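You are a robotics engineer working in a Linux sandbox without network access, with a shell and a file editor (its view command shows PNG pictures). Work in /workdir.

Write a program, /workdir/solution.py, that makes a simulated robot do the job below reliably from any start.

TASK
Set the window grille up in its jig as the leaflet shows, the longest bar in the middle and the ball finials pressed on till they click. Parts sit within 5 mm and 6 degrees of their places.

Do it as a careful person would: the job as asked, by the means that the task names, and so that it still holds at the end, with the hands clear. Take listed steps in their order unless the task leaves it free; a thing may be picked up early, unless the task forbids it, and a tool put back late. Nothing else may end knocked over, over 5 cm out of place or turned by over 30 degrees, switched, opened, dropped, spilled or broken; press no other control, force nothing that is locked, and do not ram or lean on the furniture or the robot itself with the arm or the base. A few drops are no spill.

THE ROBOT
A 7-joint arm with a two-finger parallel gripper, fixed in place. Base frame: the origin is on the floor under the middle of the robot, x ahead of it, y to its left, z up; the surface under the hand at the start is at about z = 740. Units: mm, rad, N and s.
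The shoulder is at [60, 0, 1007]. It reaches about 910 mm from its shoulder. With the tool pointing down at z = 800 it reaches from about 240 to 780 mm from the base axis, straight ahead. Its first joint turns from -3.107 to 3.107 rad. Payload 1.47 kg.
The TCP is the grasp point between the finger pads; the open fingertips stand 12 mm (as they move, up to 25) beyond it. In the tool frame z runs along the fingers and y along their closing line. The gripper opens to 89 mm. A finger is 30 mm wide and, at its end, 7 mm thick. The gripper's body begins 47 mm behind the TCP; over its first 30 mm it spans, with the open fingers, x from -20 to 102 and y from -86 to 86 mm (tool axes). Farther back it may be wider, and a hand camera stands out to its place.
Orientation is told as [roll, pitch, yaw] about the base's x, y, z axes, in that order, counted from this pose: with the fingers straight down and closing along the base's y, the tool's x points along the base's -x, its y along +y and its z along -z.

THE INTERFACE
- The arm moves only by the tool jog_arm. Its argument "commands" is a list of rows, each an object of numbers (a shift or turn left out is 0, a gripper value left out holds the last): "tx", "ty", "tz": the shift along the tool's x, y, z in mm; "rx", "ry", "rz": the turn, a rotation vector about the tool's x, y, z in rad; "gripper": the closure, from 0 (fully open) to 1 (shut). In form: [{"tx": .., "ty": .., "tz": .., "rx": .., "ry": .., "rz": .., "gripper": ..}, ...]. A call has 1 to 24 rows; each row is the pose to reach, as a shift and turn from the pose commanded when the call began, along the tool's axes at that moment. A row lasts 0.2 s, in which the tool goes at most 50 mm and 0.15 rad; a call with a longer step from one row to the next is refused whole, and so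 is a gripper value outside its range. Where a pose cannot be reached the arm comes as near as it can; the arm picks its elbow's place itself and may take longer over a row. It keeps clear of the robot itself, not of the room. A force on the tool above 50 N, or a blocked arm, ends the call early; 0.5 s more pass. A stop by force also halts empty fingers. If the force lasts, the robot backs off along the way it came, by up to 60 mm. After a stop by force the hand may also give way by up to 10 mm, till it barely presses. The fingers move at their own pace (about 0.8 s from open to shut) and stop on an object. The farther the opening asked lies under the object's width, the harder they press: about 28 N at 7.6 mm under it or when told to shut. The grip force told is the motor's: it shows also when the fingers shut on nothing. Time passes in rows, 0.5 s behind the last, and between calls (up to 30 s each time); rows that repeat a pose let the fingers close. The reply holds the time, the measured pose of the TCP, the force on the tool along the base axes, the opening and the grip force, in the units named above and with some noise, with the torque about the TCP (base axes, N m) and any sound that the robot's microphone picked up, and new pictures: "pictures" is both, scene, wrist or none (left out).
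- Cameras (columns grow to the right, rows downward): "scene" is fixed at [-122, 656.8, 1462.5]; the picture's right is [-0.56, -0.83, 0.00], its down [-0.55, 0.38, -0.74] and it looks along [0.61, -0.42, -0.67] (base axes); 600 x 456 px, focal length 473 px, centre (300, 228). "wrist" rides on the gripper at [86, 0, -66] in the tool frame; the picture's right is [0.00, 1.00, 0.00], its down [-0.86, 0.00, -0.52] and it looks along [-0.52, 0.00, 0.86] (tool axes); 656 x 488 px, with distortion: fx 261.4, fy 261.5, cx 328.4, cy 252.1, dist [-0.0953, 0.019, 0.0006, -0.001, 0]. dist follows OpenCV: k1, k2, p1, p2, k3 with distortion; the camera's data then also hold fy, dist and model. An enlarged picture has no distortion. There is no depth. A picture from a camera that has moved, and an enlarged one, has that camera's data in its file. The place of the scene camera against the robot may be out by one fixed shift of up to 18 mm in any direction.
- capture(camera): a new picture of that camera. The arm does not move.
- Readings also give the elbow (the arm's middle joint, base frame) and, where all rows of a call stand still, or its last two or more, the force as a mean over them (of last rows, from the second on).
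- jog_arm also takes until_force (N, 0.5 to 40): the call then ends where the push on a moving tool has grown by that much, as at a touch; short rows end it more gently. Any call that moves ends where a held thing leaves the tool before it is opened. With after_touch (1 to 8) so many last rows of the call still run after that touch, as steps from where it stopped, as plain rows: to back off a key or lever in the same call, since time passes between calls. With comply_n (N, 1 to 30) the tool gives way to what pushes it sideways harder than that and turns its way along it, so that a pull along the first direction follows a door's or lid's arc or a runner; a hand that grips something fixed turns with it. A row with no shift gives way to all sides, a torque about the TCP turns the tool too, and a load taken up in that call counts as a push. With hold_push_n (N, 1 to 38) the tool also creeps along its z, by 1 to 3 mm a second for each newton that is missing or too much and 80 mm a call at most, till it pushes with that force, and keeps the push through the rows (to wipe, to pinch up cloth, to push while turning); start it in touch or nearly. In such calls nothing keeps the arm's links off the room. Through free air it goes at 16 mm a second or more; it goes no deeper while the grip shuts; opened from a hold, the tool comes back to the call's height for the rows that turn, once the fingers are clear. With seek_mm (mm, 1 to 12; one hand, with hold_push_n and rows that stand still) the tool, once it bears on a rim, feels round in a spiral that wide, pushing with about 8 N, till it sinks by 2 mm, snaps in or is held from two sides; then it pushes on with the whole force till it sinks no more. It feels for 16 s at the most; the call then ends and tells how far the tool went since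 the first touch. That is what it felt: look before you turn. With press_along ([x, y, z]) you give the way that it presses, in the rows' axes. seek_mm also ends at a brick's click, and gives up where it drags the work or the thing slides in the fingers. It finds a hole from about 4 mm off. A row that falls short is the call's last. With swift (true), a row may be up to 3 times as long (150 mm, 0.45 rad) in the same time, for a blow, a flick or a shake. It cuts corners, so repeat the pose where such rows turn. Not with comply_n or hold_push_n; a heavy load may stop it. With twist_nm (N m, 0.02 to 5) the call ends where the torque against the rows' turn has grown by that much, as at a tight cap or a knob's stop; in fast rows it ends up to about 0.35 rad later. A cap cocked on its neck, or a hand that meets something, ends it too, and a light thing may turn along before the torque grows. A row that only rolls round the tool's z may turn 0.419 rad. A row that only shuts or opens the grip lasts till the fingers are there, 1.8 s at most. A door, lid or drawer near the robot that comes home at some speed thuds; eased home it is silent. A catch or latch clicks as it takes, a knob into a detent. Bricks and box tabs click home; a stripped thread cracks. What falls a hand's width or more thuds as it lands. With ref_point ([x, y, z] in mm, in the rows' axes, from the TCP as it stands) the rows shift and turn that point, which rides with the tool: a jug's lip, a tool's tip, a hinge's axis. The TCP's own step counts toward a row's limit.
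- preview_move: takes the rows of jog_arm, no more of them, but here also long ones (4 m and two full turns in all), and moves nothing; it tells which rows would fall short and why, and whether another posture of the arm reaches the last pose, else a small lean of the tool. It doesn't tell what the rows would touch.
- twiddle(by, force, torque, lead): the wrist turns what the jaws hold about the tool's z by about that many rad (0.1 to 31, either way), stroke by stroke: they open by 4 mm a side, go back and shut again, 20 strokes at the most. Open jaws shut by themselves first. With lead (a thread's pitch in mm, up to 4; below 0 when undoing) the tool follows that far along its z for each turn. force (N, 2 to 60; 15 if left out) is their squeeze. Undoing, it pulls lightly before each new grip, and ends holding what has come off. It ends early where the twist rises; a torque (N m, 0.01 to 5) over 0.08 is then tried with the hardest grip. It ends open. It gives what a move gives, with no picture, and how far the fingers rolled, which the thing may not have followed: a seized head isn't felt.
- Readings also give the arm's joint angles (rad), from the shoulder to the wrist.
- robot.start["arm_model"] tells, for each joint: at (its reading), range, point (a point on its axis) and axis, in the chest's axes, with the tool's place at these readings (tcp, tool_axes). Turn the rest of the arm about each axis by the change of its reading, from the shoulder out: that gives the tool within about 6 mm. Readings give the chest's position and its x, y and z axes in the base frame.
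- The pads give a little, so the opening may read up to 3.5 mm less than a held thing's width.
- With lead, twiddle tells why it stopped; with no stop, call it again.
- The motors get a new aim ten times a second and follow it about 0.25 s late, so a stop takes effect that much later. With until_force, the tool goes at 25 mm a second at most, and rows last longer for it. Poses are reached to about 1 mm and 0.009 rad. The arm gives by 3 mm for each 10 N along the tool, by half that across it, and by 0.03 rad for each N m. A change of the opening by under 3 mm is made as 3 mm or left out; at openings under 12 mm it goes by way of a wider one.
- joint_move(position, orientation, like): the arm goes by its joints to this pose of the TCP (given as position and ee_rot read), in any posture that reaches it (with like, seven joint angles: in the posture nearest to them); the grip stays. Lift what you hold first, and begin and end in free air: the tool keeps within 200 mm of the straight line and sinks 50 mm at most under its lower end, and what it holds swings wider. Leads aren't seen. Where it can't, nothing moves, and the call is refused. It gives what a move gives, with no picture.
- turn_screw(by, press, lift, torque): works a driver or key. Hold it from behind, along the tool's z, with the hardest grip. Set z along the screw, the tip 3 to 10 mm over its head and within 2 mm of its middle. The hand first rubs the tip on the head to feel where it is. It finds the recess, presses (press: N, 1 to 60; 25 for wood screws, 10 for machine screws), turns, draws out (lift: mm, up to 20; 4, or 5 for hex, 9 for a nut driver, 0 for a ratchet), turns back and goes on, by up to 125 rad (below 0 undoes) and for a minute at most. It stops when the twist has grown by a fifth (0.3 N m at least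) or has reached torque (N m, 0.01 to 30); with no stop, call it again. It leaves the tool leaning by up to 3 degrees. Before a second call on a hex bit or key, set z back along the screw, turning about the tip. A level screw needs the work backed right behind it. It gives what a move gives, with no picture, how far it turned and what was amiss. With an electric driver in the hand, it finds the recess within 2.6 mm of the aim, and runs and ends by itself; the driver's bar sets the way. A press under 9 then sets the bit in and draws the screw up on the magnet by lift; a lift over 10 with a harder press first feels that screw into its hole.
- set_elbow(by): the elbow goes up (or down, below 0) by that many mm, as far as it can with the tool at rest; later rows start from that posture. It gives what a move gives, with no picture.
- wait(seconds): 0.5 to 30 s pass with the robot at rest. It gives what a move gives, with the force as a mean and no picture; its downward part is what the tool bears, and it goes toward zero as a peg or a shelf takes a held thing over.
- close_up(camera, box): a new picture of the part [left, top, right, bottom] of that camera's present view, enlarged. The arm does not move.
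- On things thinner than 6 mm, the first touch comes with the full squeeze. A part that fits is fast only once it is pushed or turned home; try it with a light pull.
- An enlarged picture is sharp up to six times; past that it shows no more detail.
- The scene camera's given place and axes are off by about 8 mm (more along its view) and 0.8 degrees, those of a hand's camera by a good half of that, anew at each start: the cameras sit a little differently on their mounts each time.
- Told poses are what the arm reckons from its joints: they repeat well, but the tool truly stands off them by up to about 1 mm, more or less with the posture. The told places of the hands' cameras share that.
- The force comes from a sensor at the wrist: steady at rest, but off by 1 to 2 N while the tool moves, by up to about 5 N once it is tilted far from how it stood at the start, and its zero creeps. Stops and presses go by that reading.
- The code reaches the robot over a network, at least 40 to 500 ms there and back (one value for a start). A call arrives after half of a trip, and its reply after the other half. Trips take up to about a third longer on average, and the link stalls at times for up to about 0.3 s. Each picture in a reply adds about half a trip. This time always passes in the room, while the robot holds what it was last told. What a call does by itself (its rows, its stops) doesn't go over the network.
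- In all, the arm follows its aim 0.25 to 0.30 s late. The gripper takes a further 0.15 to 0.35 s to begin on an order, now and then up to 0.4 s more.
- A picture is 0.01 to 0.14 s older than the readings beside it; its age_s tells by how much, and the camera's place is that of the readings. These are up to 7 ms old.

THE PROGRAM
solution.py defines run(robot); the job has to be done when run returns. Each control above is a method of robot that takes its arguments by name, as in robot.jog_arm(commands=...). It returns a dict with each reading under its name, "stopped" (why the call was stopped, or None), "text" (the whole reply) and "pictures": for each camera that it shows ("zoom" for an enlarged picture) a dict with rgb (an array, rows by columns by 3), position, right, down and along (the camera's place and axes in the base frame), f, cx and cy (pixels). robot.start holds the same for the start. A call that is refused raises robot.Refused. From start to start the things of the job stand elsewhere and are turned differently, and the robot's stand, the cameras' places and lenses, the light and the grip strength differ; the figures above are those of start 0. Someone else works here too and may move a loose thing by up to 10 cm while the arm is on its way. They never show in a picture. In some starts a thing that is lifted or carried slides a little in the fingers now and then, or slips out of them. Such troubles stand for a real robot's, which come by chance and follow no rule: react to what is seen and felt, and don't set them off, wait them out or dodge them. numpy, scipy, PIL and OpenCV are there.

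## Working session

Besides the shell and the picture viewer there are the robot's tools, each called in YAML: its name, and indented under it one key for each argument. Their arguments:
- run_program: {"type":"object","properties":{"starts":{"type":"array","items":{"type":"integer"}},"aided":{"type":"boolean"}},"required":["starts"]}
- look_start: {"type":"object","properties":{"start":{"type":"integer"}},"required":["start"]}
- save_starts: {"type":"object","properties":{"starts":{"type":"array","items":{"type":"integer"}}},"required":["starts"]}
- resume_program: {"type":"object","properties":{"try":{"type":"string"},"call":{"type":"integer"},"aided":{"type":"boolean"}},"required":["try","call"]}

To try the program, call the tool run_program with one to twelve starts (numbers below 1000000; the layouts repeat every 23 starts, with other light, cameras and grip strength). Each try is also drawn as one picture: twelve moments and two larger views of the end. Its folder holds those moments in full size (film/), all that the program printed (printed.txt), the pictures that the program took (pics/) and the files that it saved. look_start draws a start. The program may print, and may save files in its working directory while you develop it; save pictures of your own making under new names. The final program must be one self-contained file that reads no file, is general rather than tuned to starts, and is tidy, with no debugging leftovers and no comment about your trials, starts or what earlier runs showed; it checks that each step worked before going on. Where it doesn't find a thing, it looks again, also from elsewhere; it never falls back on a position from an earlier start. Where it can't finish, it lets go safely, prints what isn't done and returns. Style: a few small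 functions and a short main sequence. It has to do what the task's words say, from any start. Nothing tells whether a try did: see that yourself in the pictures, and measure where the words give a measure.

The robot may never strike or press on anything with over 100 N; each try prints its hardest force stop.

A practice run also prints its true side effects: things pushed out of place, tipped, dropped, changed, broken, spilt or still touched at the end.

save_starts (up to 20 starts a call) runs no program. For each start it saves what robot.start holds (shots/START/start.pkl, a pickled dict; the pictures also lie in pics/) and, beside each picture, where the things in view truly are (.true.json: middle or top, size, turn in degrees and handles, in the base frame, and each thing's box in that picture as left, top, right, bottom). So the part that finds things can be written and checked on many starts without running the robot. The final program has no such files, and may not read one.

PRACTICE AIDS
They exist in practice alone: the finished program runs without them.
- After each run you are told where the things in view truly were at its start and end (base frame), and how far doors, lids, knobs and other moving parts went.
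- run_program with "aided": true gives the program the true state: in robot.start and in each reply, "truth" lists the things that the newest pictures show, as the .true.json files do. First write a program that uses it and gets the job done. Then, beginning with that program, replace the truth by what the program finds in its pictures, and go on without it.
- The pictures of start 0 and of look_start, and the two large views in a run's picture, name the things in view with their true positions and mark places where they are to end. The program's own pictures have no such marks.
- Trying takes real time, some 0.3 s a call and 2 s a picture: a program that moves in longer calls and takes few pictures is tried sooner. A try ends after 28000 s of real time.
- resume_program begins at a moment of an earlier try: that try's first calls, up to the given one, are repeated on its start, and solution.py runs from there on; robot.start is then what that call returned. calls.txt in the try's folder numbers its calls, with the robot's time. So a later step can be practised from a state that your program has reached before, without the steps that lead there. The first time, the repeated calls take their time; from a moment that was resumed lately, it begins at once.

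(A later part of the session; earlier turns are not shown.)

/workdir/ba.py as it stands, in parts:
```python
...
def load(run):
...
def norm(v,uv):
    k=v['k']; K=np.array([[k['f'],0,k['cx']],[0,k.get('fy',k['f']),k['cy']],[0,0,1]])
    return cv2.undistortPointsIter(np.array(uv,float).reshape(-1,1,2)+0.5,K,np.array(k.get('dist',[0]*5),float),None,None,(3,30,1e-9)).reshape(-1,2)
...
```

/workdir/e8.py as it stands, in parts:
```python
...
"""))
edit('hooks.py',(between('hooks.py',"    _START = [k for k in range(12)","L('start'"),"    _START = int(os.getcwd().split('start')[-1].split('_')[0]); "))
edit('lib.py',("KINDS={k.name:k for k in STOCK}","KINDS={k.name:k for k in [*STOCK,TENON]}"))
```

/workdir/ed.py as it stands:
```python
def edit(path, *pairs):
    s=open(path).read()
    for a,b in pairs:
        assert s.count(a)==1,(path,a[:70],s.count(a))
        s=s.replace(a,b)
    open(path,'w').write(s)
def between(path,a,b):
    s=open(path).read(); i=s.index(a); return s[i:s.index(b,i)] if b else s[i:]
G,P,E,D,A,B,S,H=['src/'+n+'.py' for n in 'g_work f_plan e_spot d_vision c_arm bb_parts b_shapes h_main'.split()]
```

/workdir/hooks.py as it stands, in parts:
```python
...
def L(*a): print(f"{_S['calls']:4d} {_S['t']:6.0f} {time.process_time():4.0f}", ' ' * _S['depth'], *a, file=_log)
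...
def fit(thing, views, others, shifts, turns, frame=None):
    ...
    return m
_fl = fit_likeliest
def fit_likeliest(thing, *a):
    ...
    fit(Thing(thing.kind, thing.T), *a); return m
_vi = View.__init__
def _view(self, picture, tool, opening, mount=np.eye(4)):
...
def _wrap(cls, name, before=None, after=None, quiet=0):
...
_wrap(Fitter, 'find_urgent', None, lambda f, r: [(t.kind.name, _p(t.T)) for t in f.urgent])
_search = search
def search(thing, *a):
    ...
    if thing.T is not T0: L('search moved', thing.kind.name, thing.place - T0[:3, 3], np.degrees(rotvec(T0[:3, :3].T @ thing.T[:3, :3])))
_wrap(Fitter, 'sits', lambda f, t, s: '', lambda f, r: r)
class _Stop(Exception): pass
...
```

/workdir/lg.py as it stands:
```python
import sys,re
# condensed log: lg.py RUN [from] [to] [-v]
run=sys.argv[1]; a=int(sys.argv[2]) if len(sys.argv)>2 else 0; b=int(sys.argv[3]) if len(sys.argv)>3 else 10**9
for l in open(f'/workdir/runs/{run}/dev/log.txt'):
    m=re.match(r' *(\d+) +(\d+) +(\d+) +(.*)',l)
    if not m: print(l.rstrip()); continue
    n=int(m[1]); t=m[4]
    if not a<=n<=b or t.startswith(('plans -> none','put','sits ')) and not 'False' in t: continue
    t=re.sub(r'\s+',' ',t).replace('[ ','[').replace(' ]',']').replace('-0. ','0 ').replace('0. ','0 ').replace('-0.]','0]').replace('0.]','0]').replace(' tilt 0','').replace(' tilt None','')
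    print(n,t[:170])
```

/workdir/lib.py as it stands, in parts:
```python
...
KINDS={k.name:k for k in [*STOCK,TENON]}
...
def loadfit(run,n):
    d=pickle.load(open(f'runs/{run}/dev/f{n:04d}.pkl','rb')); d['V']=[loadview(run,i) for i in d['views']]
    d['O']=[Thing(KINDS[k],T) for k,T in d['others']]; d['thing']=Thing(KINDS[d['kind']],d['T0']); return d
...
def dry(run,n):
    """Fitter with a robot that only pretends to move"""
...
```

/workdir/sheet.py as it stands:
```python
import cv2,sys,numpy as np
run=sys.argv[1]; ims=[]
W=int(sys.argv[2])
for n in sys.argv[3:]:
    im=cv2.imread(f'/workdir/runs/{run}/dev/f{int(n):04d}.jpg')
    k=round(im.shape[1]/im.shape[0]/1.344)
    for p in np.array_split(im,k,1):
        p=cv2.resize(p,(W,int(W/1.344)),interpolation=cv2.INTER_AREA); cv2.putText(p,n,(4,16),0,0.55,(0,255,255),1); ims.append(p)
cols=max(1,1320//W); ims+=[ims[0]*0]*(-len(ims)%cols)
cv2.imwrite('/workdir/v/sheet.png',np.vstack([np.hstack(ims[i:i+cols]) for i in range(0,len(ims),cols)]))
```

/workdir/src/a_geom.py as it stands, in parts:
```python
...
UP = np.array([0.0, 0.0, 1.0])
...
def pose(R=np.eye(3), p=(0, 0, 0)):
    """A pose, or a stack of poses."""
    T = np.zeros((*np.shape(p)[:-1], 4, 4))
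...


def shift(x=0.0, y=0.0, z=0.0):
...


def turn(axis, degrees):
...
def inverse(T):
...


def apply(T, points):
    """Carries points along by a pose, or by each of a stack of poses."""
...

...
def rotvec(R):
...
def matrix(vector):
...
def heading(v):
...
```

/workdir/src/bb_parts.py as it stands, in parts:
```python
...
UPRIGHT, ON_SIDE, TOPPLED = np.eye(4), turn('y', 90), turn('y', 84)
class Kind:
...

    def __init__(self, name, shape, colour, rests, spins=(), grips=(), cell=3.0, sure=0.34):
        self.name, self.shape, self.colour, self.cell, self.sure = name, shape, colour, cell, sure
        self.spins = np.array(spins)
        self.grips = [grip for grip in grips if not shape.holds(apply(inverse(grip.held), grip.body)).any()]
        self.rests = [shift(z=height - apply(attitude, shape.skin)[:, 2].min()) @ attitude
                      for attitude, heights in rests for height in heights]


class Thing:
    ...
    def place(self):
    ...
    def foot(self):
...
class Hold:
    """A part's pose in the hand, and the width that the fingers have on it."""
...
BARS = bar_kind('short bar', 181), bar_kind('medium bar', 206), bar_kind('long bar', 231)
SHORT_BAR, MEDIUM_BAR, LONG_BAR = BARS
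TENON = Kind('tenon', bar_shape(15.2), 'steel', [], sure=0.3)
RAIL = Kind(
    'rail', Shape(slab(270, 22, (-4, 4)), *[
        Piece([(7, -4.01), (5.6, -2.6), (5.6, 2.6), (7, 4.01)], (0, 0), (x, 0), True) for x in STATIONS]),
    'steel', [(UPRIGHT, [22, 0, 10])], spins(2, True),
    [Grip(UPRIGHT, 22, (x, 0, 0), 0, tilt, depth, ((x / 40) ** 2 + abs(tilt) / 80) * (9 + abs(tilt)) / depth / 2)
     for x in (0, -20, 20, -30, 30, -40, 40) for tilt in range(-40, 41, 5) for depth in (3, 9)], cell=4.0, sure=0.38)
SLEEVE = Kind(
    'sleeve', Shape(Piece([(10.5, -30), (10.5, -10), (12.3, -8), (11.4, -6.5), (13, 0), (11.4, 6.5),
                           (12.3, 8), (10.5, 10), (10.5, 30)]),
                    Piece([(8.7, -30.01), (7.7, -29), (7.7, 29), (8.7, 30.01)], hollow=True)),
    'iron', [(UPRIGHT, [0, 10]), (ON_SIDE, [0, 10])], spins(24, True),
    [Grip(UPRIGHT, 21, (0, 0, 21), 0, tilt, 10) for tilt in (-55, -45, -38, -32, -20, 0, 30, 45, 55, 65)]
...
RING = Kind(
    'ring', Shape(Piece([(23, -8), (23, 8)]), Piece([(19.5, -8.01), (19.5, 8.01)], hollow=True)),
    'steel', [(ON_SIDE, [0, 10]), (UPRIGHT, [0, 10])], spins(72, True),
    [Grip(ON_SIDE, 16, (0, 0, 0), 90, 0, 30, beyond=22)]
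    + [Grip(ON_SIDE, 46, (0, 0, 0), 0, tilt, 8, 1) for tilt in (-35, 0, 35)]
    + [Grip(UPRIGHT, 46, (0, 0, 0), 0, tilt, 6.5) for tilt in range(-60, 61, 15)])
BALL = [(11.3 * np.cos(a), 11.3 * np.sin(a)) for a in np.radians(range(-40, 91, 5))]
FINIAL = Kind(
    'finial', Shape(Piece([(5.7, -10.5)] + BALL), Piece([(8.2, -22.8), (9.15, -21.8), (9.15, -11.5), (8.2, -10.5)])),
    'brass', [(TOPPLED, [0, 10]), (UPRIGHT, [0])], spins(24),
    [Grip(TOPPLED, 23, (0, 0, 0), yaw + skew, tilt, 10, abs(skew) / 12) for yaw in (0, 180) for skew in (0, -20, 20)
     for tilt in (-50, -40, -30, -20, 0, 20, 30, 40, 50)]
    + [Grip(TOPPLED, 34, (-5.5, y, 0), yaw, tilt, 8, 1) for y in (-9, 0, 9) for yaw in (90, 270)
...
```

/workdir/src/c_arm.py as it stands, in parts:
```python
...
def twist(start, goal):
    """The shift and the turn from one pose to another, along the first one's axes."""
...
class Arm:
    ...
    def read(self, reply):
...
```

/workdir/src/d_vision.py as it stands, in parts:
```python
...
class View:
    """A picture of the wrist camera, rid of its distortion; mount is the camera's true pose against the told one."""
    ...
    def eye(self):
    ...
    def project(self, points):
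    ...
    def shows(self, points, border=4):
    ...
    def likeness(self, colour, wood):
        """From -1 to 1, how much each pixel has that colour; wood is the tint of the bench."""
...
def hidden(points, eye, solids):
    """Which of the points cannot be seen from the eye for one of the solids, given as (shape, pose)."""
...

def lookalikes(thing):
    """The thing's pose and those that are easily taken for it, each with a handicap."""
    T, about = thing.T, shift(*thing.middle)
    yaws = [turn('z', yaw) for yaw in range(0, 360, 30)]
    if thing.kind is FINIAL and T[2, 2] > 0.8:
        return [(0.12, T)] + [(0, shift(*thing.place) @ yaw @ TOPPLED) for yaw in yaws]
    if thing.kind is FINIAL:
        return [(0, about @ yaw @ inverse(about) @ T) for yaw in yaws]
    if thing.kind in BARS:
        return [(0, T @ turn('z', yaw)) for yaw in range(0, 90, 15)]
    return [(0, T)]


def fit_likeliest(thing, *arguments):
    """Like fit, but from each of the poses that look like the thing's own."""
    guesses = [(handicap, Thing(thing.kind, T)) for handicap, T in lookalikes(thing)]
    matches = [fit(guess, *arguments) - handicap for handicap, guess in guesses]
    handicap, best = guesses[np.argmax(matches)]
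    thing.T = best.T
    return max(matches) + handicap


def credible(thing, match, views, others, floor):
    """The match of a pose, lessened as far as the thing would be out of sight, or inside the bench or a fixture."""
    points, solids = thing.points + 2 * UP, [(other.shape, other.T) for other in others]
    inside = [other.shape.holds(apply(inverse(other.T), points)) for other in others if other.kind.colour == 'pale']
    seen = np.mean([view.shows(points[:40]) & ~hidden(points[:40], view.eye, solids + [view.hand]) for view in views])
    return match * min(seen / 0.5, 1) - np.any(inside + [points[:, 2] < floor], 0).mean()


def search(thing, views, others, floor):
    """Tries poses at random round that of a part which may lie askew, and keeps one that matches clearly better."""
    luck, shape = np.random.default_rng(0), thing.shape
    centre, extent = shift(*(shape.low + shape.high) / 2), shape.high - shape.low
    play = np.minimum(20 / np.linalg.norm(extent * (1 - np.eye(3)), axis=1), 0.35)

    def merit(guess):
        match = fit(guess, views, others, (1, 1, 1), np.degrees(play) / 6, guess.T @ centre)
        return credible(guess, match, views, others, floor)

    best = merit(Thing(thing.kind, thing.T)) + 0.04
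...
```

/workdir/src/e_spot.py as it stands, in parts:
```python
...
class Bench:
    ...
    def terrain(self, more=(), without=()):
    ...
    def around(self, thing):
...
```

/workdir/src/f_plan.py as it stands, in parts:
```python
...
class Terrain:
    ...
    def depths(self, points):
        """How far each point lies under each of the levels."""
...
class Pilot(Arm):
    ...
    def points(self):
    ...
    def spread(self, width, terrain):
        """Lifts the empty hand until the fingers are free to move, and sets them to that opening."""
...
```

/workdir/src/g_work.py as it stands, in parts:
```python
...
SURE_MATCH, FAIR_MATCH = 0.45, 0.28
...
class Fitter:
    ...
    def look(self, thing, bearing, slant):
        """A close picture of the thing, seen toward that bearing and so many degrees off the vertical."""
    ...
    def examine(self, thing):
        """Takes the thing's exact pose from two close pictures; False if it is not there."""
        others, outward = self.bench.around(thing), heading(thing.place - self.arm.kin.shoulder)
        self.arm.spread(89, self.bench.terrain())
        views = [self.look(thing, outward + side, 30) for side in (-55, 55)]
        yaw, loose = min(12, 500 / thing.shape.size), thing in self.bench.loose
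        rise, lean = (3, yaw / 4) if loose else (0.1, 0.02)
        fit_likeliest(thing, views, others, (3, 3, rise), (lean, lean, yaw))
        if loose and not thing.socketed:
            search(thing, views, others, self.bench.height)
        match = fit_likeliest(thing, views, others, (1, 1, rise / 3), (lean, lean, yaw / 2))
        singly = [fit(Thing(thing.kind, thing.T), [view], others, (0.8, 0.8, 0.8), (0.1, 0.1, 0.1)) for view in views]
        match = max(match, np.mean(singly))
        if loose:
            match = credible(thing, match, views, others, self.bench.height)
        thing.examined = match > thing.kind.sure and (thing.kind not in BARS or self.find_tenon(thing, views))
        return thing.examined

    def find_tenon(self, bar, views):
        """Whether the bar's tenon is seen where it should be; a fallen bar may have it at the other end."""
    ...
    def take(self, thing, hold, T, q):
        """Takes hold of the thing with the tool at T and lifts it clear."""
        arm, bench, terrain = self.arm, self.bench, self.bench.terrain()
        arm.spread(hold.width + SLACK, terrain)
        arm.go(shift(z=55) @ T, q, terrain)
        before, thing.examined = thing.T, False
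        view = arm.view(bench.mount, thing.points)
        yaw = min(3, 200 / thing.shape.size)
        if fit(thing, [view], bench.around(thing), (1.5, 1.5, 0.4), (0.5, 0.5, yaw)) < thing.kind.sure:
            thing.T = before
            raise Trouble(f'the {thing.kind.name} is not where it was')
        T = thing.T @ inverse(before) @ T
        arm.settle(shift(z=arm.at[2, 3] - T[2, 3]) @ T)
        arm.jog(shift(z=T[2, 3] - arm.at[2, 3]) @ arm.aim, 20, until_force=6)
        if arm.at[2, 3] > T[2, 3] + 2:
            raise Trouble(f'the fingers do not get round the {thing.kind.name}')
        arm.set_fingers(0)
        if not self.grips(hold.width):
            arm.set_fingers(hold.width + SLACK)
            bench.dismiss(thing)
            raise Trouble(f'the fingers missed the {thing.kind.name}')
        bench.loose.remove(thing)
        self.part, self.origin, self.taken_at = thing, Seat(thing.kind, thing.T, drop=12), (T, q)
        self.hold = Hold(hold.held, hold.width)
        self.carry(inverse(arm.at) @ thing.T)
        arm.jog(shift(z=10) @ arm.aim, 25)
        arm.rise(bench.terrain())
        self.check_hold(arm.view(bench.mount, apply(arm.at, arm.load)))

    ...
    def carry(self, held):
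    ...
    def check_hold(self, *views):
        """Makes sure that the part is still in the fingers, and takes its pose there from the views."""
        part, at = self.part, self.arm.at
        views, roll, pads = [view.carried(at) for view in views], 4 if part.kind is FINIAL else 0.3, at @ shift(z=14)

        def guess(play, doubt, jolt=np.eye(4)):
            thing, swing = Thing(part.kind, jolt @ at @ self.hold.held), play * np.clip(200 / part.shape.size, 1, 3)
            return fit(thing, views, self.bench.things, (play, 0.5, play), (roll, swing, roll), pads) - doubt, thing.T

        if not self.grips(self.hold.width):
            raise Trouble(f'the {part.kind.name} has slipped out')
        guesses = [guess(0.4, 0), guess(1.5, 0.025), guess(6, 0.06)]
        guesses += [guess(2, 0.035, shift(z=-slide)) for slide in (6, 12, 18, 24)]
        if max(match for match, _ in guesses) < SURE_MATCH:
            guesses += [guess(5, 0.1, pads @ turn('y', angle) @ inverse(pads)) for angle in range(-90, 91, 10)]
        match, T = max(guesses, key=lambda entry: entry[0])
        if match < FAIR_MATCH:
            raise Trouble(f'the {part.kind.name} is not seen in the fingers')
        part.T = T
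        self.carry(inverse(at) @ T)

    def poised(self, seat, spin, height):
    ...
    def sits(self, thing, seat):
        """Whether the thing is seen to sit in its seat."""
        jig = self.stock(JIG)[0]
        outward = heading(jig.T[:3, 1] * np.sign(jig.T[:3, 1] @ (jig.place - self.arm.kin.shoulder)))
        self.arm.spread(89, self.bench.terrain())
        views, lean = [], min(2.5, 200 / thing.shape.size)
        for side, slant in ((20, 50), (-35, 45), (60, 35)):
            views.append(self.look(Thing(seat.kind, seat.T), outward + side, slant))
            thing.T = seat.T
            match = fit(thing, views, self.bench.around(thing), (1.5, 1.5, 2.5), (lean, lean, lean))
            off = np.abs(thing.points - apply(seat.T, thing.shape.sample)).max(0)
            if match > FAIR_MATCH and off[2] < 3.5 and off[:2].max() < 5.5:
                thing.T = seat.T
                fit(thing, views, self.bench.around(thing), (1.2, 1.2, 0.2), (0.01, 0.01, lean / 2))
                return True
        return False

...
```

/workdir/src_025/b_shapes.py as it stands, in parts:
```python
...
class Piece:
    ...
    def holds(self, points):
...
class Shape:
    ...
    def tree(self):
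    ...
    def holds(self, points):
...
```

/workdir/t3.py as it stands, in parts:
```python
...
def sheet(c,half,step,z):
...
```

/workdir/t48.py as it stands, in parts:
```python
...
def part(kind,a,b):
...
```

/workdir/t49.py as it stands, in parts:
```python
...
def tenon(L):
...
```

```bash
cd /workdir && python lg.py 028_start34 830 1200 | grep -v "examine -> True\|lookalike\|finial\|ring\|rail" | cut -c1-150 | head -50; echo; python lg.py 028_start28 1315 1345 | cut -c1-150
```

```text
834 fit#153 sleeve m=0.43 d=[0 0 0] r=[0 0 0] 
834 survey 
883 best -> sleeve [262. 561. 751.]
883 examine sleeve [361.3 -23.3 11.8]
896 fit#156 sleeve m=0.35 d=[0 0 0] r=[0 0.1 0] 
896 find_urgent -> []
896 plans -> 91 best 2.8 held [6.3 0 35.9]
896 take sleeve [391.4 -16.3 31.6] yaw -165 tilt 48
901 fit#159 sleeve m=0.32 d=[-0.5 0.4 -0.5] r=[0.1 0.2 0.3] 
901 TROUBLE in take the sleeve is not where it was
901 recover 
904 review inf
1038 examine sleeve [66.6 -123.9 30.2]
1051 fit#190 sleeve m=0.42 d=[0 0 0] r=[0 0 0] 
1065 examine sleeve [361.6 -24.4 12.3]
1078 fit#196 sleeve m=0.33 d=[0 0 0] r=[0 0 0] 
1078 find_urgent -> []
1078 plans -> 91 best 3.0 held [6.3 0 35.9]
1078 take sleeve [391.2 -16.2 31.6] yaw -165 tilt 48
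1083 fit#199 sleeve m=0.31 d=[-0.6 0.8 -0.5] r=[0.1 0.2 0.3] 
1083 TROUBLE in take the sleeve is not where it was
1083 recover 
1086 review 250
1114 examine sleeve [361.3 -24.3 12.4]
1127 fit#206 sleeve m=0.33 d=[0 0 0] r=[0 0 0] 
1127 find_urgent -> []
1127 plans -> 91 best 3.0 held [14.6 0 31.2]
1127 take sleeve [387.9 -17.1 33.] yaw -165 tilt 28
1132 fit#209 sleeve m=0.35 d=[-0.6 0.7 -0.5] r=[-0.1 -0.2 0.3] 
1140 hold#210 m=43/48/48/48/46/44/34 d=[-0.6 -0.1 1.] r=[-0.1 1.1 0.2] op=20.6 
1140 take -> op 20.6 held [14. 0.2 31.8]
1145 loaded swing 0.18 op 20.6
1148 hold#211 m=54/56/56/56/20/16/18 d=[0 -0.6 -0.3] r=[0 0 0] op=20.6 
1151 hold#212 m=53/55/55/55/20/19/17 d=[0.1 0 -0.1] r=[0 -0.1 0.1] op=20.6 
1151 fit#213 long bar m=0.71 d=[0.6 1.4 0.2] r=[-0.3 0.2 0] 
1153 lower [-9.6 15.8 109.6] yaw 120 tilt -61
1156 lower -> True [-9.8 15.2 110.3] F [-1.2 -1.8 2.3]
1165 fit#214 sleeve m=0.50 d=[0.3 -0.2 0.2] r=[-0.2 0.4 0] 
1165 fit#215 sleeve m=0.46 d=[0.4 -0.1 0.1] r=[0 0 0] 
1165 install ==== sleeve [115.9 -1.2 81.9]
1165 plans -> 67 best 1.4 held [15.4 0 37.2]
1165 take sleeve [73. -125.6 70.3] yaw -16 tilt -32
1175 fit#216 sleeve m=0.54 d=[-0.3 0.5 -0.5] r=[0.1 0.2 0] 
1183 hold#217 m=46/48/48/48/21/16/17 d=[-0.1 -0.8 0.7] r=[-0.3 -0.3 0.2] op=21.7 
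1183 take -> op 21.7 held [15.3 0 37.3]
1190 hold#218 m=54/56/56/56/16/19/18 d=[-0.6 0.4 0] r=[-0.2 0 0.1] op=21.7 
1193 hold#219 m=50/51/51/51/17/17/19 d=[0 -0.1 0.2] r=[-0.1 0.1 0.1] op=21.3 
1193 fit#220 short bar m=0.62 d=[0 -1.4 -0.2] r=[0.4 0 0] 
1195 lower [120.5 -5.8 121.4] yaw -45 tilt -32
1198 lower -> True [120.6 -5.5 122.] F [0.1 0.3 3.1]

1318 fit#230 ring m=0.65 d=[0 -1.2 -0.2] r=[0 0 0.1] 
1326 hold#231 m=75/79/79/67/69/49/34 d=[1.1 -0.4 -0.7] r=[0.4 1.8 -0.5] op=16.1 
1326 take -> op 16.1 held [1.5 0.8 33.4]
1328 trail 21 rows 4.8s off 0.4 op 16.1
1329 trail 5 rows 1.7s off 0.3 op 16.1
1330 loaded swing 0.09 op 16.1
1333 hold#232 m=77/78/80/78/75/64/32 d=[-1. 0.3 -0.6] r=[0.1 -1.5 -0.2] op=16.1 
1336 hold#233 m=70/69/69/67/65/62/31 d=[-0.2 0.1 0] r=[0.2 -0.3 -0.1] op=16.1 
1336 fit#234 rail m=0.63 d=[1. 0.2 0] r=[0 0 0] 
1336 TROUBLE in put the ring does not go in as it is held
1336 recover 
1340 trail 5 rows 1.7s off 0.5 op 16.1
1342 trail 25 rows 6.3s off 0.8 op 16.1
```

```bash
cd /workdir && python sheet.py 028_start31 330 278 279 280 286 296 297 298 301 309 312 313 && python lg.py 028_start31 0 1556 | grep -A1 "examine finial \[-[56]" | cut -c1-120
```

```text
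753 examine finial [-62.2 135.3 22.9]
767 fit#141 finial m=0.33 d=[0 0 -0.2] r=[0 -0.5 -0.1] 
--
1127 examine finial [-62. 135.2 22.3]
1144 fit#210 finial m=0.31 d=[0 0 0] r=[0 0.1 0.3] 
```

View /workdir/v/sheet.png

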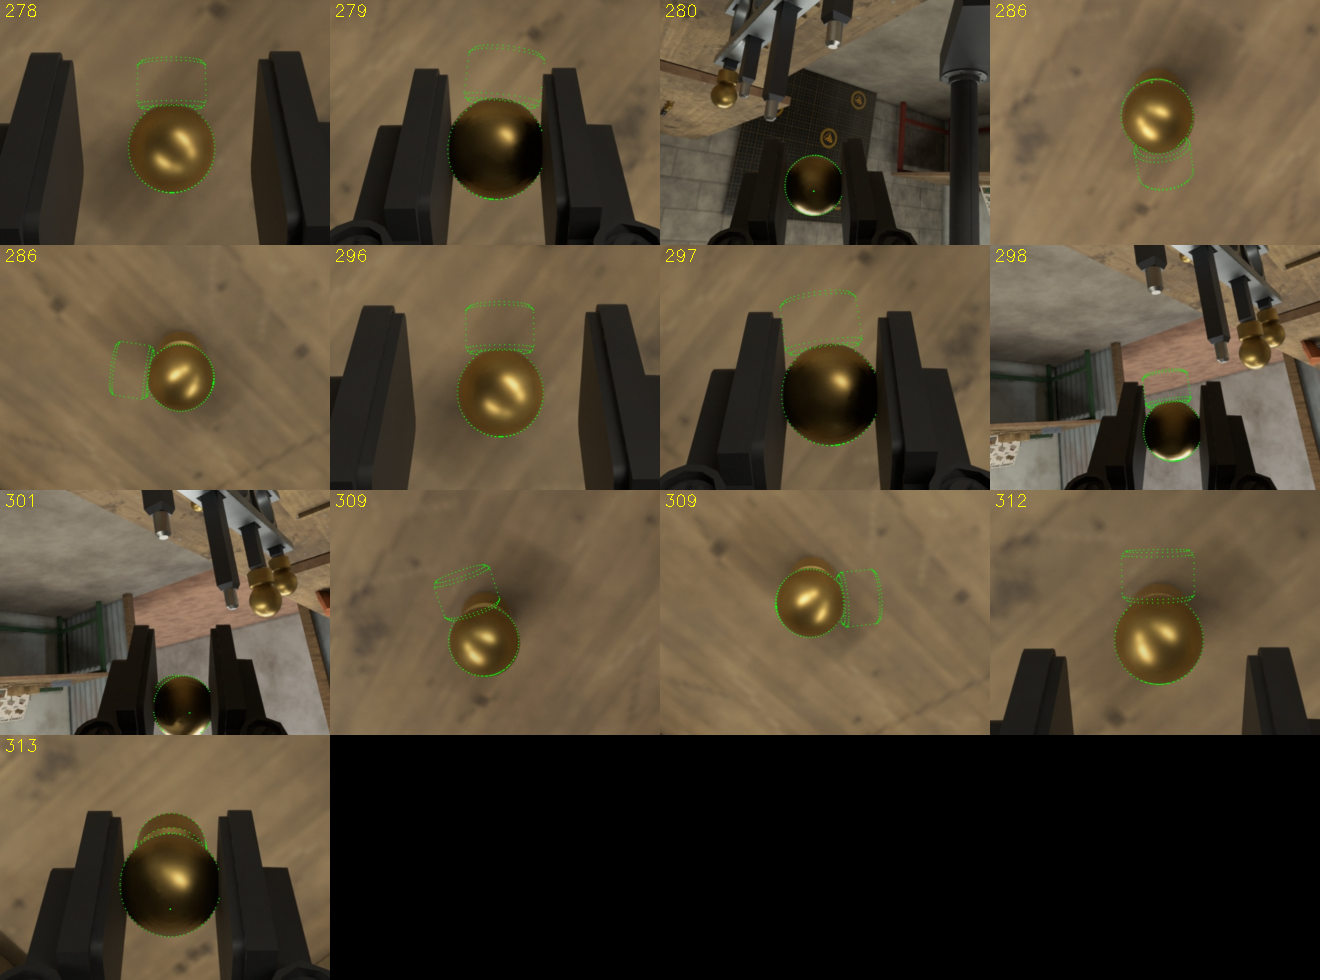

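```bash
cd /workdir && python sheet.py 028_start34 330 156 159 206 209 210 && cp v/sheet.png v/s1.png && python sheet.py 028_start28 330 233 234 && python -c "
import cv2,numpy as np
a,b=cv2.imread('v/s1.png'),cv2.imread('v/sheet.png'); cv2.imwrite('v/sheet.png',np.vstack([a,b]))"
cat > t59.py <<'EOF'
import re,glob,collections,numpy as np
R=collections.defaultdict(list)
for run in sorted(glob.glob('runs/02[5-9]*')+glob.glob('runs/0[3-9]*')):
    try: s=open(run+'/dev/log.txt').read()
    except: continue
    for m in re.finditer(r'fit#(\d+) (.*) m=([\d.]+).*\n(?:.*tenon.*\n)*.*examine -> (\w+)',s):
        if m[2]!='tenon': R[(m[2].split()[-1],'exam',m[4])].append(float(m[3]))
    for m in re.finditer(r'take \w.*\n(?:.*REFUSED.*\n)*.*fit#(\d+) (.*) m=([\d.]+).*\n(.*)',s):
        R[(m[2].split()[-1],'take',str('not where' not in m[4]))].append(float(m[3]))
for k in sorted(R):
    v=np.sort(R[k]); print(k,len(v),v[:8].round(2) if k[2]=='True' else v[-12:].round(2),np.median(v).round(2))
EOF
python t59.py
```

```text
('bar', 'exam', 'False') 19 [0.38 0.42 0.42 0.42 0.43 0.43 0.43 0.45 0.5  0.52 0.54 0.57] 0.42
('bar', 'exam', 'True') 105 [0.49 0.49 0.51 0.58 0.6  0.6  0.61 0.62] 0.69
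('bar', 'take', 'False') 2 [0.14 0.16] 0.15
('bar', 'take', 'True') 73 [0.55 0.58 0.6  0.61 0.64 0.66 0.67 0.67] 0.84
('board', 'exam', 'True') 14 [0.33 0.42 0.43 0.45 0.47 0.5  0.5  0.52] 0.51
('cradle', 'exam', 'True') 14 [0.43 0.46 0.47 0.49 0.49 0.5  0.5  0.5 ] 0.5
('finial', 'exam', 'True') 147 [0.31 0.31 0.31 0.33 0.33 0.33 0.33 0.33] 0.46
('finial', 'take', 'True') 67 [0.37 0.41 0.43 0.44 0.45 0.47 0.48 0.48] 0.57
('jig', 'exam', 'True') 14 [0.42 0.43 0.44 0.44 0.45 0.46 0.47 0.47] 0.47
('rack', 'exam', 'True') 28 [0.29 0.3  0.31 0.34 0.34 0.35 0.36 0.36] 0.4
('rail', 'exam', 'False') 1 [0.32] 0.32
('rail', 'exam', 'True') 70 [0.43 0.45 0.46 0.49 0.49 0.49 0.5  0.5 ] 0.57
('rail', 'take', 'True') 42 [0.57 0.6  0.62 0.62 0.63 0.63 0.63 0.63] 0.68
('ring', 'exam', 'True') 127 [0.38 0.39 0.39 0.39 0.39 0.39 0.41 0.41] 0.54
('ring', 'take', 'True') 49 [0.55 0.62 0.64 0.64 0.64 0.65 0.65 0.65] 0.7
('sleeve', 'exam', 'False') 20 [0.21 0.22 0.23 0.23 0.23 0.24 0.25 0.26 0.27 0.27 0.3  0.4 ] 0.22
('sleeve', 'exam', 'True') 84 [0.33 0.33 0.33 0.35 0.37 0.38 0.39 0.39] 0.43
('sleeve', 'take', 'False') 2 [0.31 0.32] 0.32
('sleeve', 'take', 'True') 40 [0.35 0.37 0.39 0.45 0.46 0.49 0.49 0.49] 0.56
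```

View /workdir/v/sheet.png

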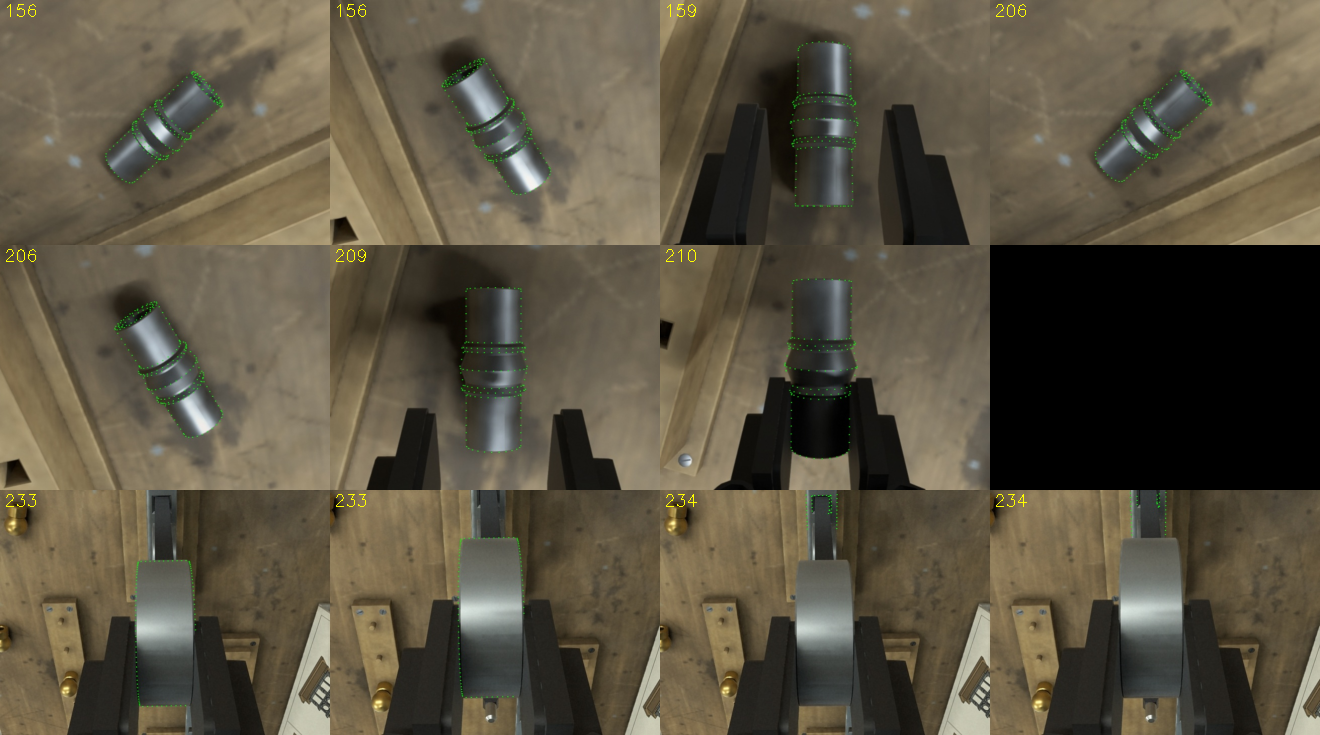

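```bash
cd /workdir && export OMP_NUM_THREADS=1; (timeout 570 python t55.py 028_start34 027_start34 027_start27 025_start14 028_start37 & timeout 570 python t55.py 028_start31 028_start28 025_start13 027_start13 025_start16; wait); python - <<'EOF'
import pickle,collections,numpy as np
R=collections.defaultdict(list)
for n in ('028_start34','028_start31'):
    for k,v in pickle.load(open(f'/workdir/v/t55_{n}.pkl','rb')).items(): R[k]+=v
for k in sorted(R):
    v=R[k]; a=np.array([x[:3] for x in v])
    if k[1]=='True': print(k,len(v),'own',np.percentile(a[:,0],[0,5,50]).round(2),'notwood',np.percentile(a[:,1],[0,5,50]).round(2),'m',np.percentile(a[:,2],[0,5,50]).round(2))
    else: print(k,' '.join(f'{x[0]:.2f}/{x[1]:.2f}/{x[2]:.2f}@{x[3]}#{x[4]}' for x in v))
EOF
```

```text
('bar', 'False') 0.15/0.11/0.24@02727#143 0.95/0.82/0.45@02727#209 0.71/0.61/0.43@02727#257 0.96/0.76/0.54@02727#327 0.00/0.00/0.37@02514#97 0.32/0.16/0.35@02514#100 0.98/0.65/0.37@02514#103 0.00/0.00/0.42@02514#106 0.06/0.02/0.14@02514#134 0.00/0.00/0.43@02514#137 0.24/0.08/0.33@02514#140 0.00/0.00/0.42@02514#143 0.00/0.00/0.42@02514#146 0.00/0.00/0.43@02514#194 0.00/0.00/0.38@02514#197 0.25/0.03/0.30@02514#200 0.32/0.12/0.57@02514#203 0.96/0.58/0.52@02713#56
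('bar', 'True') 15 own [0.58 0.59 0.86] notwood [0.4  0.41 0.69] m [0.49 0.49 0.62]
('bar-s', 'False') 0.41/0.13/0.50@02713#45
('bar-s', 'True') 70 own [0.4  0.42 0.59] notwood [0.15 0.22 0.34] m [0.62 0.63 0.69]
('finial', 'True') 120 own [0.67 0.74 0.83] notwood [0.71 0.76 0.9 ] m [0.31 0.33 0.44]
('rail', 'False') 0.01/0.03/0.32@02831#124
('rail', 'True') 56 own [0.01 0.91 0.95] notwood [0.04 0.94 0.97] m [0.43 0.48 0.56]
('ring', 'True') 103 own [0.77 0.82 0.91] notwood [0.81 0.85 0.93] m [0.38 0.39 0.52]
('sleeve', 'False') 0.72/0.80/0.40@02734#155 0.19/0.23/0.12@02734#172 0.12/0.15/0.13@02734#175 0.46/0.45/0.15@02734#178 0.08/0.10/0.13@02734#181 0.36/0.28/0.16@02734#184 0.29/0.27/0.19@02514#188 0.66/0.54/0.22@02513#132 0.58/0.27/0.30@02513#135 0.60/0.45/0.23@02513#138 0.72/0.63/0.25@02513#141 0.65/0.43/0.23@02513#151 0.65/0.56/0.24@02513#154 0.67/0.55/0.27@02513#157 0.66/0.51/0.21@02513#160 0.65/0.58/0.27@02513#170 0.72/0.64/0.23@02513#173 0.58/0.41/0.26@02513#176 0.61/0.47/0.20@02513#179 0.51/0.41/0.19@02513#182
('sleeve', 'True') 72 own [0.59 0.64 0.76] notwood [0.63 0.69 0.82] m [0.33 0.36 0.43]
```

```bash
cd /workdir && cat > t60.py <<'EOF'
from lib import *
run='028_start28'
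ss=[int(s[-8:-4]) for s in sorted(glob.glob(f'runs/{run}/dev/s1*.pkl'))]; n=max(s for s in ss if s<1330)
f=dry(run,n); b=f.bench
d=loadfit(run,234); at=pickle.load(open(f'runs/{run}/dev/f0233.pkl','rb'))['at']
ring=[Thing(KINDS[k],T) for k,T in d['others'] if k=='ring'][-1]
held=inverse(at)@ring.T; print(held)
rail=Thing(RAIL,d['T']); J=inverse(rail.T); print(J@ring.T)
for t in b.mounted: print(t.kind.name,(J@t.T)[:3,3])
b.loose=[]; terrain=b.terrain()
x=(J@ring.T)[0,3]; x=np.round((x-29)/58)*58+29
seat=rail.T@shift(x,0,27*np.sign(rail.T[2,2]))@turn('x',90)
spin=min(RING.spins,key=lambda s:np.linalg.norm(rotvec((seat@s)[:3,:3].T@ring.T[:3,:3])))
T=seat@spin@inverse(held); h=Hold(held,16); P=apply(T,h.points); dep=terrain.depths(P)[:,0]
k=np.argsort(-dep)[:8]; print(np.c_[dep[k],h.points[k],apply(J,P[k])])
EOF
OMP_NUM_THREADS=1 python t60.py; python lg.py 028_start28 1342 1420 | grep "take\|hold\|lower" | cut -c1-140
```

```text
[[-0.09 -1.   -0.01  0.24]
 [-0.01  0.01 -1.    1.21]
 [ 1.   -0.09 -0.01 32.81]
 [ 0.    0.    0.    1.  ]]
[[ -0.1   -1.    -0.    29.65]
 [ -0.    -0.     1.     1.19]
 [ -1.     0.1    0.   153.65]
 [  0.     0.     0.     1.  ]]
rail [  0.16   1.49 -67.4 ]
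short bar [-115.72    1.39   80.24]
short bar [117.12  -1.24  80.17]
medium bar [-55.77   1.63 105.14]
medium bar [ 59.91   1.17 104.92]
long bar [  1.88   1.51 129.75]
sleeve [-113.97    2.53  -32.78]
sleeve [  1.73   0.47 -33.15]
sleeve [117.75   2.24 -32.9 ]
rail [0.56 0.81 0.04]
ring [-83.66  -0.31  27.38]
ring [-27.16  -0.83  27.23]
[[ 12.07 -20.     0.   -47.     8.74   2.37 106.78]
 [ 12.01 -20.     4.76 -47.     8.69  -2.39 106.84]
 [ 10.13 -20.    -4.76 -47.     8.8    7.13 106.72]
 [  9.93 -20.     0.   -49.14   8.74   2.4  108.92]
 [  9.87 -20.     4.76 -49.14   8.69  -2.37 108.98]
 [  7.98 -20.    -4.76 -49.14   8.79   7.16 108.87]
 [  5.64 -20.     0.   -53.43   8.74   2.45 113.21]
 [  5.59 -20.     4.76 -53.43   8.69  -2.32 113.26]]
1346 hold#235 m=80/81/82/59/62/63/48 d=[1.4 0 0.3] r=[-0.1 2.1 0] op=16.1 
1349 hold#236 m=76/76/76/52/53/54/43 d=[-0.1 0 0] r=[-0.1 -0.2 -0.1] op=16.1 
1351 lower [218.1 -15.3 53.9] yaw -109 tilt 3
1352 lower -> True [217.6 -16.1 55.] F [-1.3 0.1 2.5]
1390 take ring [189.8 75.1 55.3] yaw 46 tilt -5
1406 hold#244 m=70/72/74/71/60/37/36 d=[0.3 0.7 -0.9] r=[0.5 0.1 -0.5] op=16.1 
1406 take -> op 16.1 held [0 0.6 32.8]
1413 hold#245 m=70/73/74/71/72/48/61 d=[0.4 0.6 -0.3] r=[0.2 0.6 -0.1] op=16.1 
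1416 hold#246 m=72/73/74/71/68/69/33 d=[0 0 -0.1] r=[0.1 0 -0.1] op=16.1 
1418 lower [30.2 -0.3 176.1] yaw -1 tilt -6
1420 lower -> True [29.8 -0.2 174.9] F [-0.9 -0.4 -1.2]
```

```bash
cd /workdir && python - <<'EOF'
from ed import *
s=open(D).read()
i=s.index('def lookalikes(thing):')
s=s[:i]+'''def lookalikes(thing):
    """The thing's pose and those that are easily taken for it."""
    T, about = thing.T, shift(*thing.place)
    yaws = [turn('z', yaw) for yaw in range(0, 360, 30)]
    if thing.kind is FINIAL:
        lying = about @ TOPPLED if T[2, 2] > 0.8 else T
        return [T if T[2, 2] > 0.8 else about] + [about @ yaw @ inverse(about) @ lying for yaw in yaws]
    if thing.kind in BARS:
        return [T @ turn('z', yaw) for yaw in range(0, 90, 15)]
    return [T]


class Evidence:
    """Close views of a thing among others, and the means to tell from them where exactly it is."""

    def __init__(self, thing, views, bench):
        self.thing, self.views, self.others, self.floor = thing, views, bench.around(thing), bench.height
        self.colours = [view.likeness(thing.kind.colour, bench.wood) > 0 for view in views]

    def sight(self, guess):
        """The share of the guess that is in sight, and the share of that which has the right colour."""
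        points, solids, right = guess.points[:60], [(other.shape, other.T) for other in self.others], []
        for view, colour in zip(self.views, self.colours):
            seen = points[view.shows(points) & ~hidden(points, view.eye, solids + [view.hand])]
            right += list(colour[tuple(view.project(seen).round().astype(int).T[::-1])])
        return len(right) / len(points) / len(self.views), sum(right) / max(len(right), 1)

    def credit(self, guess, match):
        """The match, lessened as far as the part would be unseen, off colour, afloat, or in the bench or a fixture."""
        if not guess.kind.grips:
            return match
        points, (seen, right) = guess.points, self.sight(guess)
        near = [(other, apply(inverse(other.T), points)) for other in self.others
                if np.linalg.norm(other.middle - guess.middle) < (other.shape.size + guess.shape.size) / 2 + 5]
        inside = [other.shape.holds(spots + 2 * UP) for other, spots in near if other.kind.colour == 'pale']
        gaps = [other.shape.tree.query(spots, distance_upper_bound=5)[0].min() for other, spots in near]
        sunk, afloat = np.any(inside + [points[:, 2] < self.floor - 2], 0), min(gaps + [guess.foot[2] - self.floor]) > 5
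        return match * min(seen / 0.5, 1) * min(right / 0.35, 1) - sunk.mean() - 0.15 * afloat

    def choose(self, shifts, turns):
        """Fits the thing from each of the poses that look like its own, keeps the best and returns its match."""
        guesses = [Thing(self.thing.kind, T) for T in lookalikes(self.thing)]
        matches = [fit(guess, self.views, self.others, shifts, turns) for guess in guesses]
        best = np.argmax([self.credit(guess, match) for guess, match in zip(guesses, matches)])
        self.thing.T = guesses[best].T
        return matches[best]

    def search(self):
        """Tries poses at random round that of a part which may lie askew, and keeps one that matches clearly better."""
        luck, thing, shape = np.random.default_rng(0), self.thing, self.thing.shape
        centre, extent = shift(*(shape.low + shape.high) / 2), shape.high - shape.low
        play = np.minimum(20 / np.linalg.norm(extent * (1 - np.eye(3)), axis=1), 0.35)

        def refit(guess, scale):
            return fit(guess, self.views, self.others, (scale,) * 3, np.degrees(play) * scale / 6, guess.T @ centre)

        best = self.credit(guess := Thing(thing.kind, thing.T), refit(guess, 1)) + 0.04
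        for wild in (1.6, 0.8, 0.4) * 7:
            jolt = pose(matrix(luck.normal(0, wild * play)), luck.normal(0, 0.75 * wild * np.sqrt(extent)))
            refit(guess := Thing(thing.kind, thing.T @ centre @ jolt @ inverse(centre)), 3)
            if (value := self.credit(guess, refit(guess, 1))) > best:
                best, thing.T = value, guess.T

    def weigh(self):
        """Moves the thing to where it is seen, and tells how credible it is there."""
        thing, yaw = self.thing, min(12, 500 / self.thing.shape.size)
        rise, lean = (3, yaw / 4) if thing.kind.grips else (0.1, 0.02)
        self.choose((3, 3, rise), (lean, lean, yaw))
        if thing.kind.grips and not thing.socketed:
            self.search()
        match = self.choose((1, 1, rise / 3), (lean, lean, yaw / 2))
        singly = [fit(Thing(thing.kind, thing.T), [view], self.others, (0.8,) * 3, (0.1,) * 3) for view in self.views]
        return self.credit(thing, max(match, np.mean(singly)))
'''
open(D,'w').write(s)
s=open(G).read()
i=s.index("        others, outward = self.bench.around(thing), heading(thing.place"); j=s.index("        return thing.examined\n")
s=s[:i]+'''        outward = heading(thing.place - self.arm.kin.shoulder)
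        self.arm.spread(89, self.bench.terrain())
        views = [self.look(thing, outward + side, 30) for side in (-55, 55)]
        thing.examined = (Evidence(thing, views, self.bench).weigh() > thing.kind.sure
                          and (thing.kind not in BARS or self.find_tenon(thing, views)))
'''+s[j:]
open(G,'w').write(s)
edit(G,("(0.5, 0.5, yaw)) < thing.kind.sure:","(0.5, 0.5, yaw)) < 0.85 * thing.kind.sure:"),
('''            if match > FAIR_MATCH and off[2] < 3.5 and off[:2].max() < 5.5:
''','''            _, coloured = Evidence(thing, views, self.bench).sight(thing)
            if match > FAIR_MATCH and coloured > 0.25 and off[2] < 3.5 and off[:2].max() < 5.5:
'''),
('''        part.T = T
        self.carry(inverse(at) @ T)
''','''        spun = np.degrees(twist(at @ self.hold.held, T)[5]) if part.kind in (SLEEVE, RING, FINIAL) else 0
        part.T = T @ turn('z', -spun)
        self.carry(inverse(at) @ part.T)
'''))
edit(B,("sure=0.34):","sure=0.3):"),("for tilt in range(-60, 61, 15)])","for tilt in range(-60, 61, 15)], sure=0.33)"),("'steel', [], sure=0.3)","'steel', [])"))
EOF
awk 'length>120' src/*.py
cat > t61.py <<'EOF'
# replay examine() on saved views with the new Evidence
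from lib import *
import re
for run in sys.argv[1:]:
    ss=sorted(glob.glob(f'runs/{run}/dev/s0*.pkl')); b=dry(run,int(ss[0][-8:-4])).bench
    for m in re.finditer(r'fit#(\d+) (.*) m=([\d.]+).*\n(?:.*tenon.*\n)*.*examine -> (\w+)',open(f'runs/{run}/dev/log.txt').read()):
        d=loadfit(run,int(m[1])); t=Thing(KINDS[d['kind']],d['T0'])
        if not t.kind.grips or (t.kind in (RING,RAIL) and m[4]=='True' and int(m[1])%3 and not 120<int(m[1])<124): continue
        b.fixtures,b.loose,b.mounted=d['O'],[],[]
        t0=time.time(); e=Evidence(t,d['V'],b); c=e.weigh(); ang=np.degrees(np.arccos(min(1,t.T[:3,2]@d['T0'][:3,2])))
        print(run[:3]+run[9:],m[1],d['kind'].split()[-1]+'-s'*bool(t.socketed),m[3],m[4],f'{c:.2f} {c>t.kind.sure} {ang:.0f} {t.place[2]-b.height:.0f} {t.T[2,2]:.2f} {e.sight(t)[1]:.2f} {time.time()-t0:.1f}',flush=True)
EOF
export OMP_NUM_THREADS=1; (timeout 570 python t61.py 028_start31 028_start34 025_start13 > v/a.txt 2>&1 & timeout 570 python t61.py 028_start28 027_start27 028_start36 > v/b.txt 2>&1; wait); cat v/a.txt v/b.txt | wc -l;  cat v/a.txt v/b.txt | awk '$5!=$7 || $8>12 || NF!=12'; cat v/a.txt v/b.txt | awk '$5=="True"{print $3,$6}' | sort | awk '{if(n[$1]++<6) a[$1]=a[$1]" "$2} END{for(k in a) print k,n[k],a[k]}'
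```

```text
218
02831 141 finial 0.33 True 0.60 True 86 23 1.00 0.90 5.0
02831 210 finial 0.31 True 0.58 True 88 22 1.00 0.92 4.9
02831 286 finial 0.34 True 0.59 True 85 23 1.00 0.93 5.1
02831 309 finial 0.31 True 0.61 True 82 22 1.00 0.93 4.4
02834 193 finial 0.33 True 0.55 True 79 23 1.00 0.88 5.3
02834 203 finial 0.34 True 0.57 True 77 23 1.00 0.85 5.4
02513 132 sleeve 0.22 False 0.22 False 15 35 -0.22 0.64 2.8
02513 182 sleeve 0.19 False 0.22 False 34 25 0.08 0.32 4.2
02828 13 finial 0.35 True 0.50 True 74 35 1.00 0.85 5.0
02727 143 bar 0.24 False 0.18 False 15 217 0.81 0.38 6.5
02727 151 bar 0.51 True 0.36 False 0 66 0.02 0.89 6.2
02727 209 bar 0.45 False 0.47 True 0 5 0.01 0.95 5.5
finial 73  0.33 0.33 0.39 0.41 0.42 0.42
rail 10  0.51 0.54 0.54 0.55 0.57 0.57
ring 18  0.39 0.40 0.52 0.52 0.53 0.54
bar-s 39  0.44 0.49 0.50 0.51 0.51 0.52
sleeve 47  0.34 0.35 0.35 0.37 0.42 0.42
bar 13  0.36 0.46 0.53 0.54 0.55 0.57
```

```bash
cd /workdir && python - <<'EOF'
from ed import *
edit(D,('''        inside = [other.shape.holds(spots + 2 * UP) for other, spots in near if other.kind.colour == 'pale']
''','''        inside = [other.shape.holds(spots + 2 * UP) for other, spots in near if not (other.kind.grips or guess.socketed)]
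'''))
s=open('hooks.py').read()
i=s.index('_fl = fit_likeliest'); j=s.index('_vi = View.__init__')
s=s[:i]+'''_weigh = Evidence.weigh
def _w(e):
    T0 = e.thing.T; _S['quiet'] += 1; c = _weigh(e); _S['quiet'] -= 1
    d, r = e.thing.place - T0[:3, 3], np.degrees(np.arccos(min(1, T0[:3, 2] @ e.thing.T[:3, 2])))
    if np.linalg.norm(d) > 8 or r > 15: L('weigh moved', d, round(r))
    L(f'credit {c:.2f} up {e.thing.T[2, 2]:.2f}'); fit(Thing(e.thing.kind, e.thing.T), e.views, e.others, (1, 1, 1), (0.2, 0.2, 0.2)); return c
Evidence.weigh = _w
'''+s[j:]
i=s.index('_search = search'); j=s.index("_wrap(Fitter, 'sits'")
s=s[:i]+s[j:]
open('hooks.py','w').write(s)
EOF
awk 'length>120' src/*.py; grep -n "credible\|fit_likeliest\|search(" src/*.py
```

```text
        inside = [other.shape.holds(spots + 2 * UP) for other, spots in near if not (other.kind.grips or guess.socketed)]
src/d_vision.py:271:    def search(self):
src/d_vision.py:288:        """Moves the thing to where it is seen, and tells how credible it is there."""
src/d_vision.py:293:            self.search()
```

```bash
cd /workdir && python lg.py 028_start31 505 700 | grep -v "examine -> True\|lookalike\|finial\|ring\|sleeve" | cut -c1-140 | head -40; python lg.py 028_start36 1060 1110 | cut -c1-140
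```

```text
505 search moved rail [-0.7 -1. 3.9] [3.4 -2.3 0.7]
505 fit#98 rail m=0.52 d=[0 0 0] r=[0 0 0] 
505 plans -> 244 best 3.3 held [-3.2 0 24.5]
505 take rail [-325.4 -102.9 49.] yaw 179 tilt 15
509 fit#101 rail m=0.68 d=[-0.7 0 0] r=[0.1 0.2 0.1] 
517 hold#102 m=62/62/63/61/58/55/40 d=[-0.1 0.8 -0.2] r=[0 0 -0.3] op=21.9 
517 take -> op 21.9 held [-2.9 0.4 24.4]
519 trail 16 rows 3.9s off 0.8 op 21.9
519 DROP rail way [-27. -24.1 95.6]
522 TROUBLE in put dropped for a test
522 recover 
526 trace 
526 examine rail [0 0 48.]
539 search moved rail [42.6 -1.8 -8.1] [74.4 -4.8 6.]
539 fit#103 rail m=0.43 d=[0 0.3 -0.7] r=[-0.1 0 0] 
539 trace -> True
542 fit#106 rail m=0.23 d=[1.1 0.3 -0.7] r=[-0.5 0 -0.3] 
548 fit#107 rail m=0.16 d=[0.3 0.2 -0.6] r=[0 0 0.2] 
554 fit#108 rail m=0.16 d=[0.2 -0.5 -0.2] r=[-0.2 -0.1 0] 
554 sits -> False
554 trace 
554 examine rail [0 0 48.]
566 search moved rail [5.3 40.4 -18.9] [74.7 -1.1 1.2]
566 fit#109 rail m=0.55 d=[0 0.1 -0.3] r=[0 0 0] 
566 trace -> True
566 review 250
604 examine rail [-255.5 -24.3 24.8]
617 fit#121 rail m=0.49 d=[0 0 0] r=[0 0.1 0] 
617 examine rail [24.7 -31.9 22.2]
629 fit#124 rail m=0.32 d=[0 0.1 -0.3] r=[-0.3 0.3 0] 
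629 examine -> False
629 survey 
677 best -> rail [505. 385. 746.]
677 examine rail [-33.6 -69.5 5.5]
687 fit#127 rail m=0.50 d=[0 0 0] r=[-0.1 0.1 0] 
687 plans -> 272 best 0.0 held [4.6 0 25.1]
687 take rail [-37.4 -71. 28.6] yaw -172 tilt -20
693 fit#130 rail m=0.65 d=[-0.9 0.1 -0.3] r=[0.2 0.3 0] 
1064 fit#187 ring m=0.68 d=[-0.4 -0.8 0.5] r=[0 0 0] 
1072 hold#188 m=64/65/65/65/38/34/40 d=[0.1 -1.1 0.7] r=[0 0.1 0.1] op=45.9 
1072 take -> op 45.9 held [-10.8 -0.2 18.2]
1076 trail 52 rows 13.2s off 0.8 op 45.9
1077 loaded swing 0.54 op 45.9
1081 hold#189 m=55/60/60/60/21/20/21 d=[1.2 0.5 -0.6] r=[0 -1.5 -0.1] op=45.9 
1084 hold#190 m=62/62/61/62/20/20/19 d=[0 0.1 0] r=[0 0 0] op=45.9 
1086 lower [519.3 44.8 33.7] yaw 60 tilt -28
1087 ~ jog_arm row 3: F changed by as m z 777.4 F [-1.8, 1.0, 0.1] op 45.9
1088 ~ jog_arm row 3: F changed by as m z 777.4 F [-1.3, 0.9, -0.7] op 45.9
1088 lower -> False [520.1 44.7 39.] F [-1.3 0.9 -0.7]
1092 hold#191 m=19/65/65/65/65/17/18 d=[2.1 -0.1 4.6] r=[0 -0.7 0.1] op=45.9 
1095 hold#192 m=65/65/65/65/16/17/17 d=[0 0 0.1] r=[0 -0.1 0] op=45.9 
1097 lower [520.4 45.5 39.] yaw 60 tilt -27
1098 lower -> True [521.2 45. 39.2] F [-1.8 -0.1 1.8]
1101 examine ring [510.5 30.6 22.6]
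```

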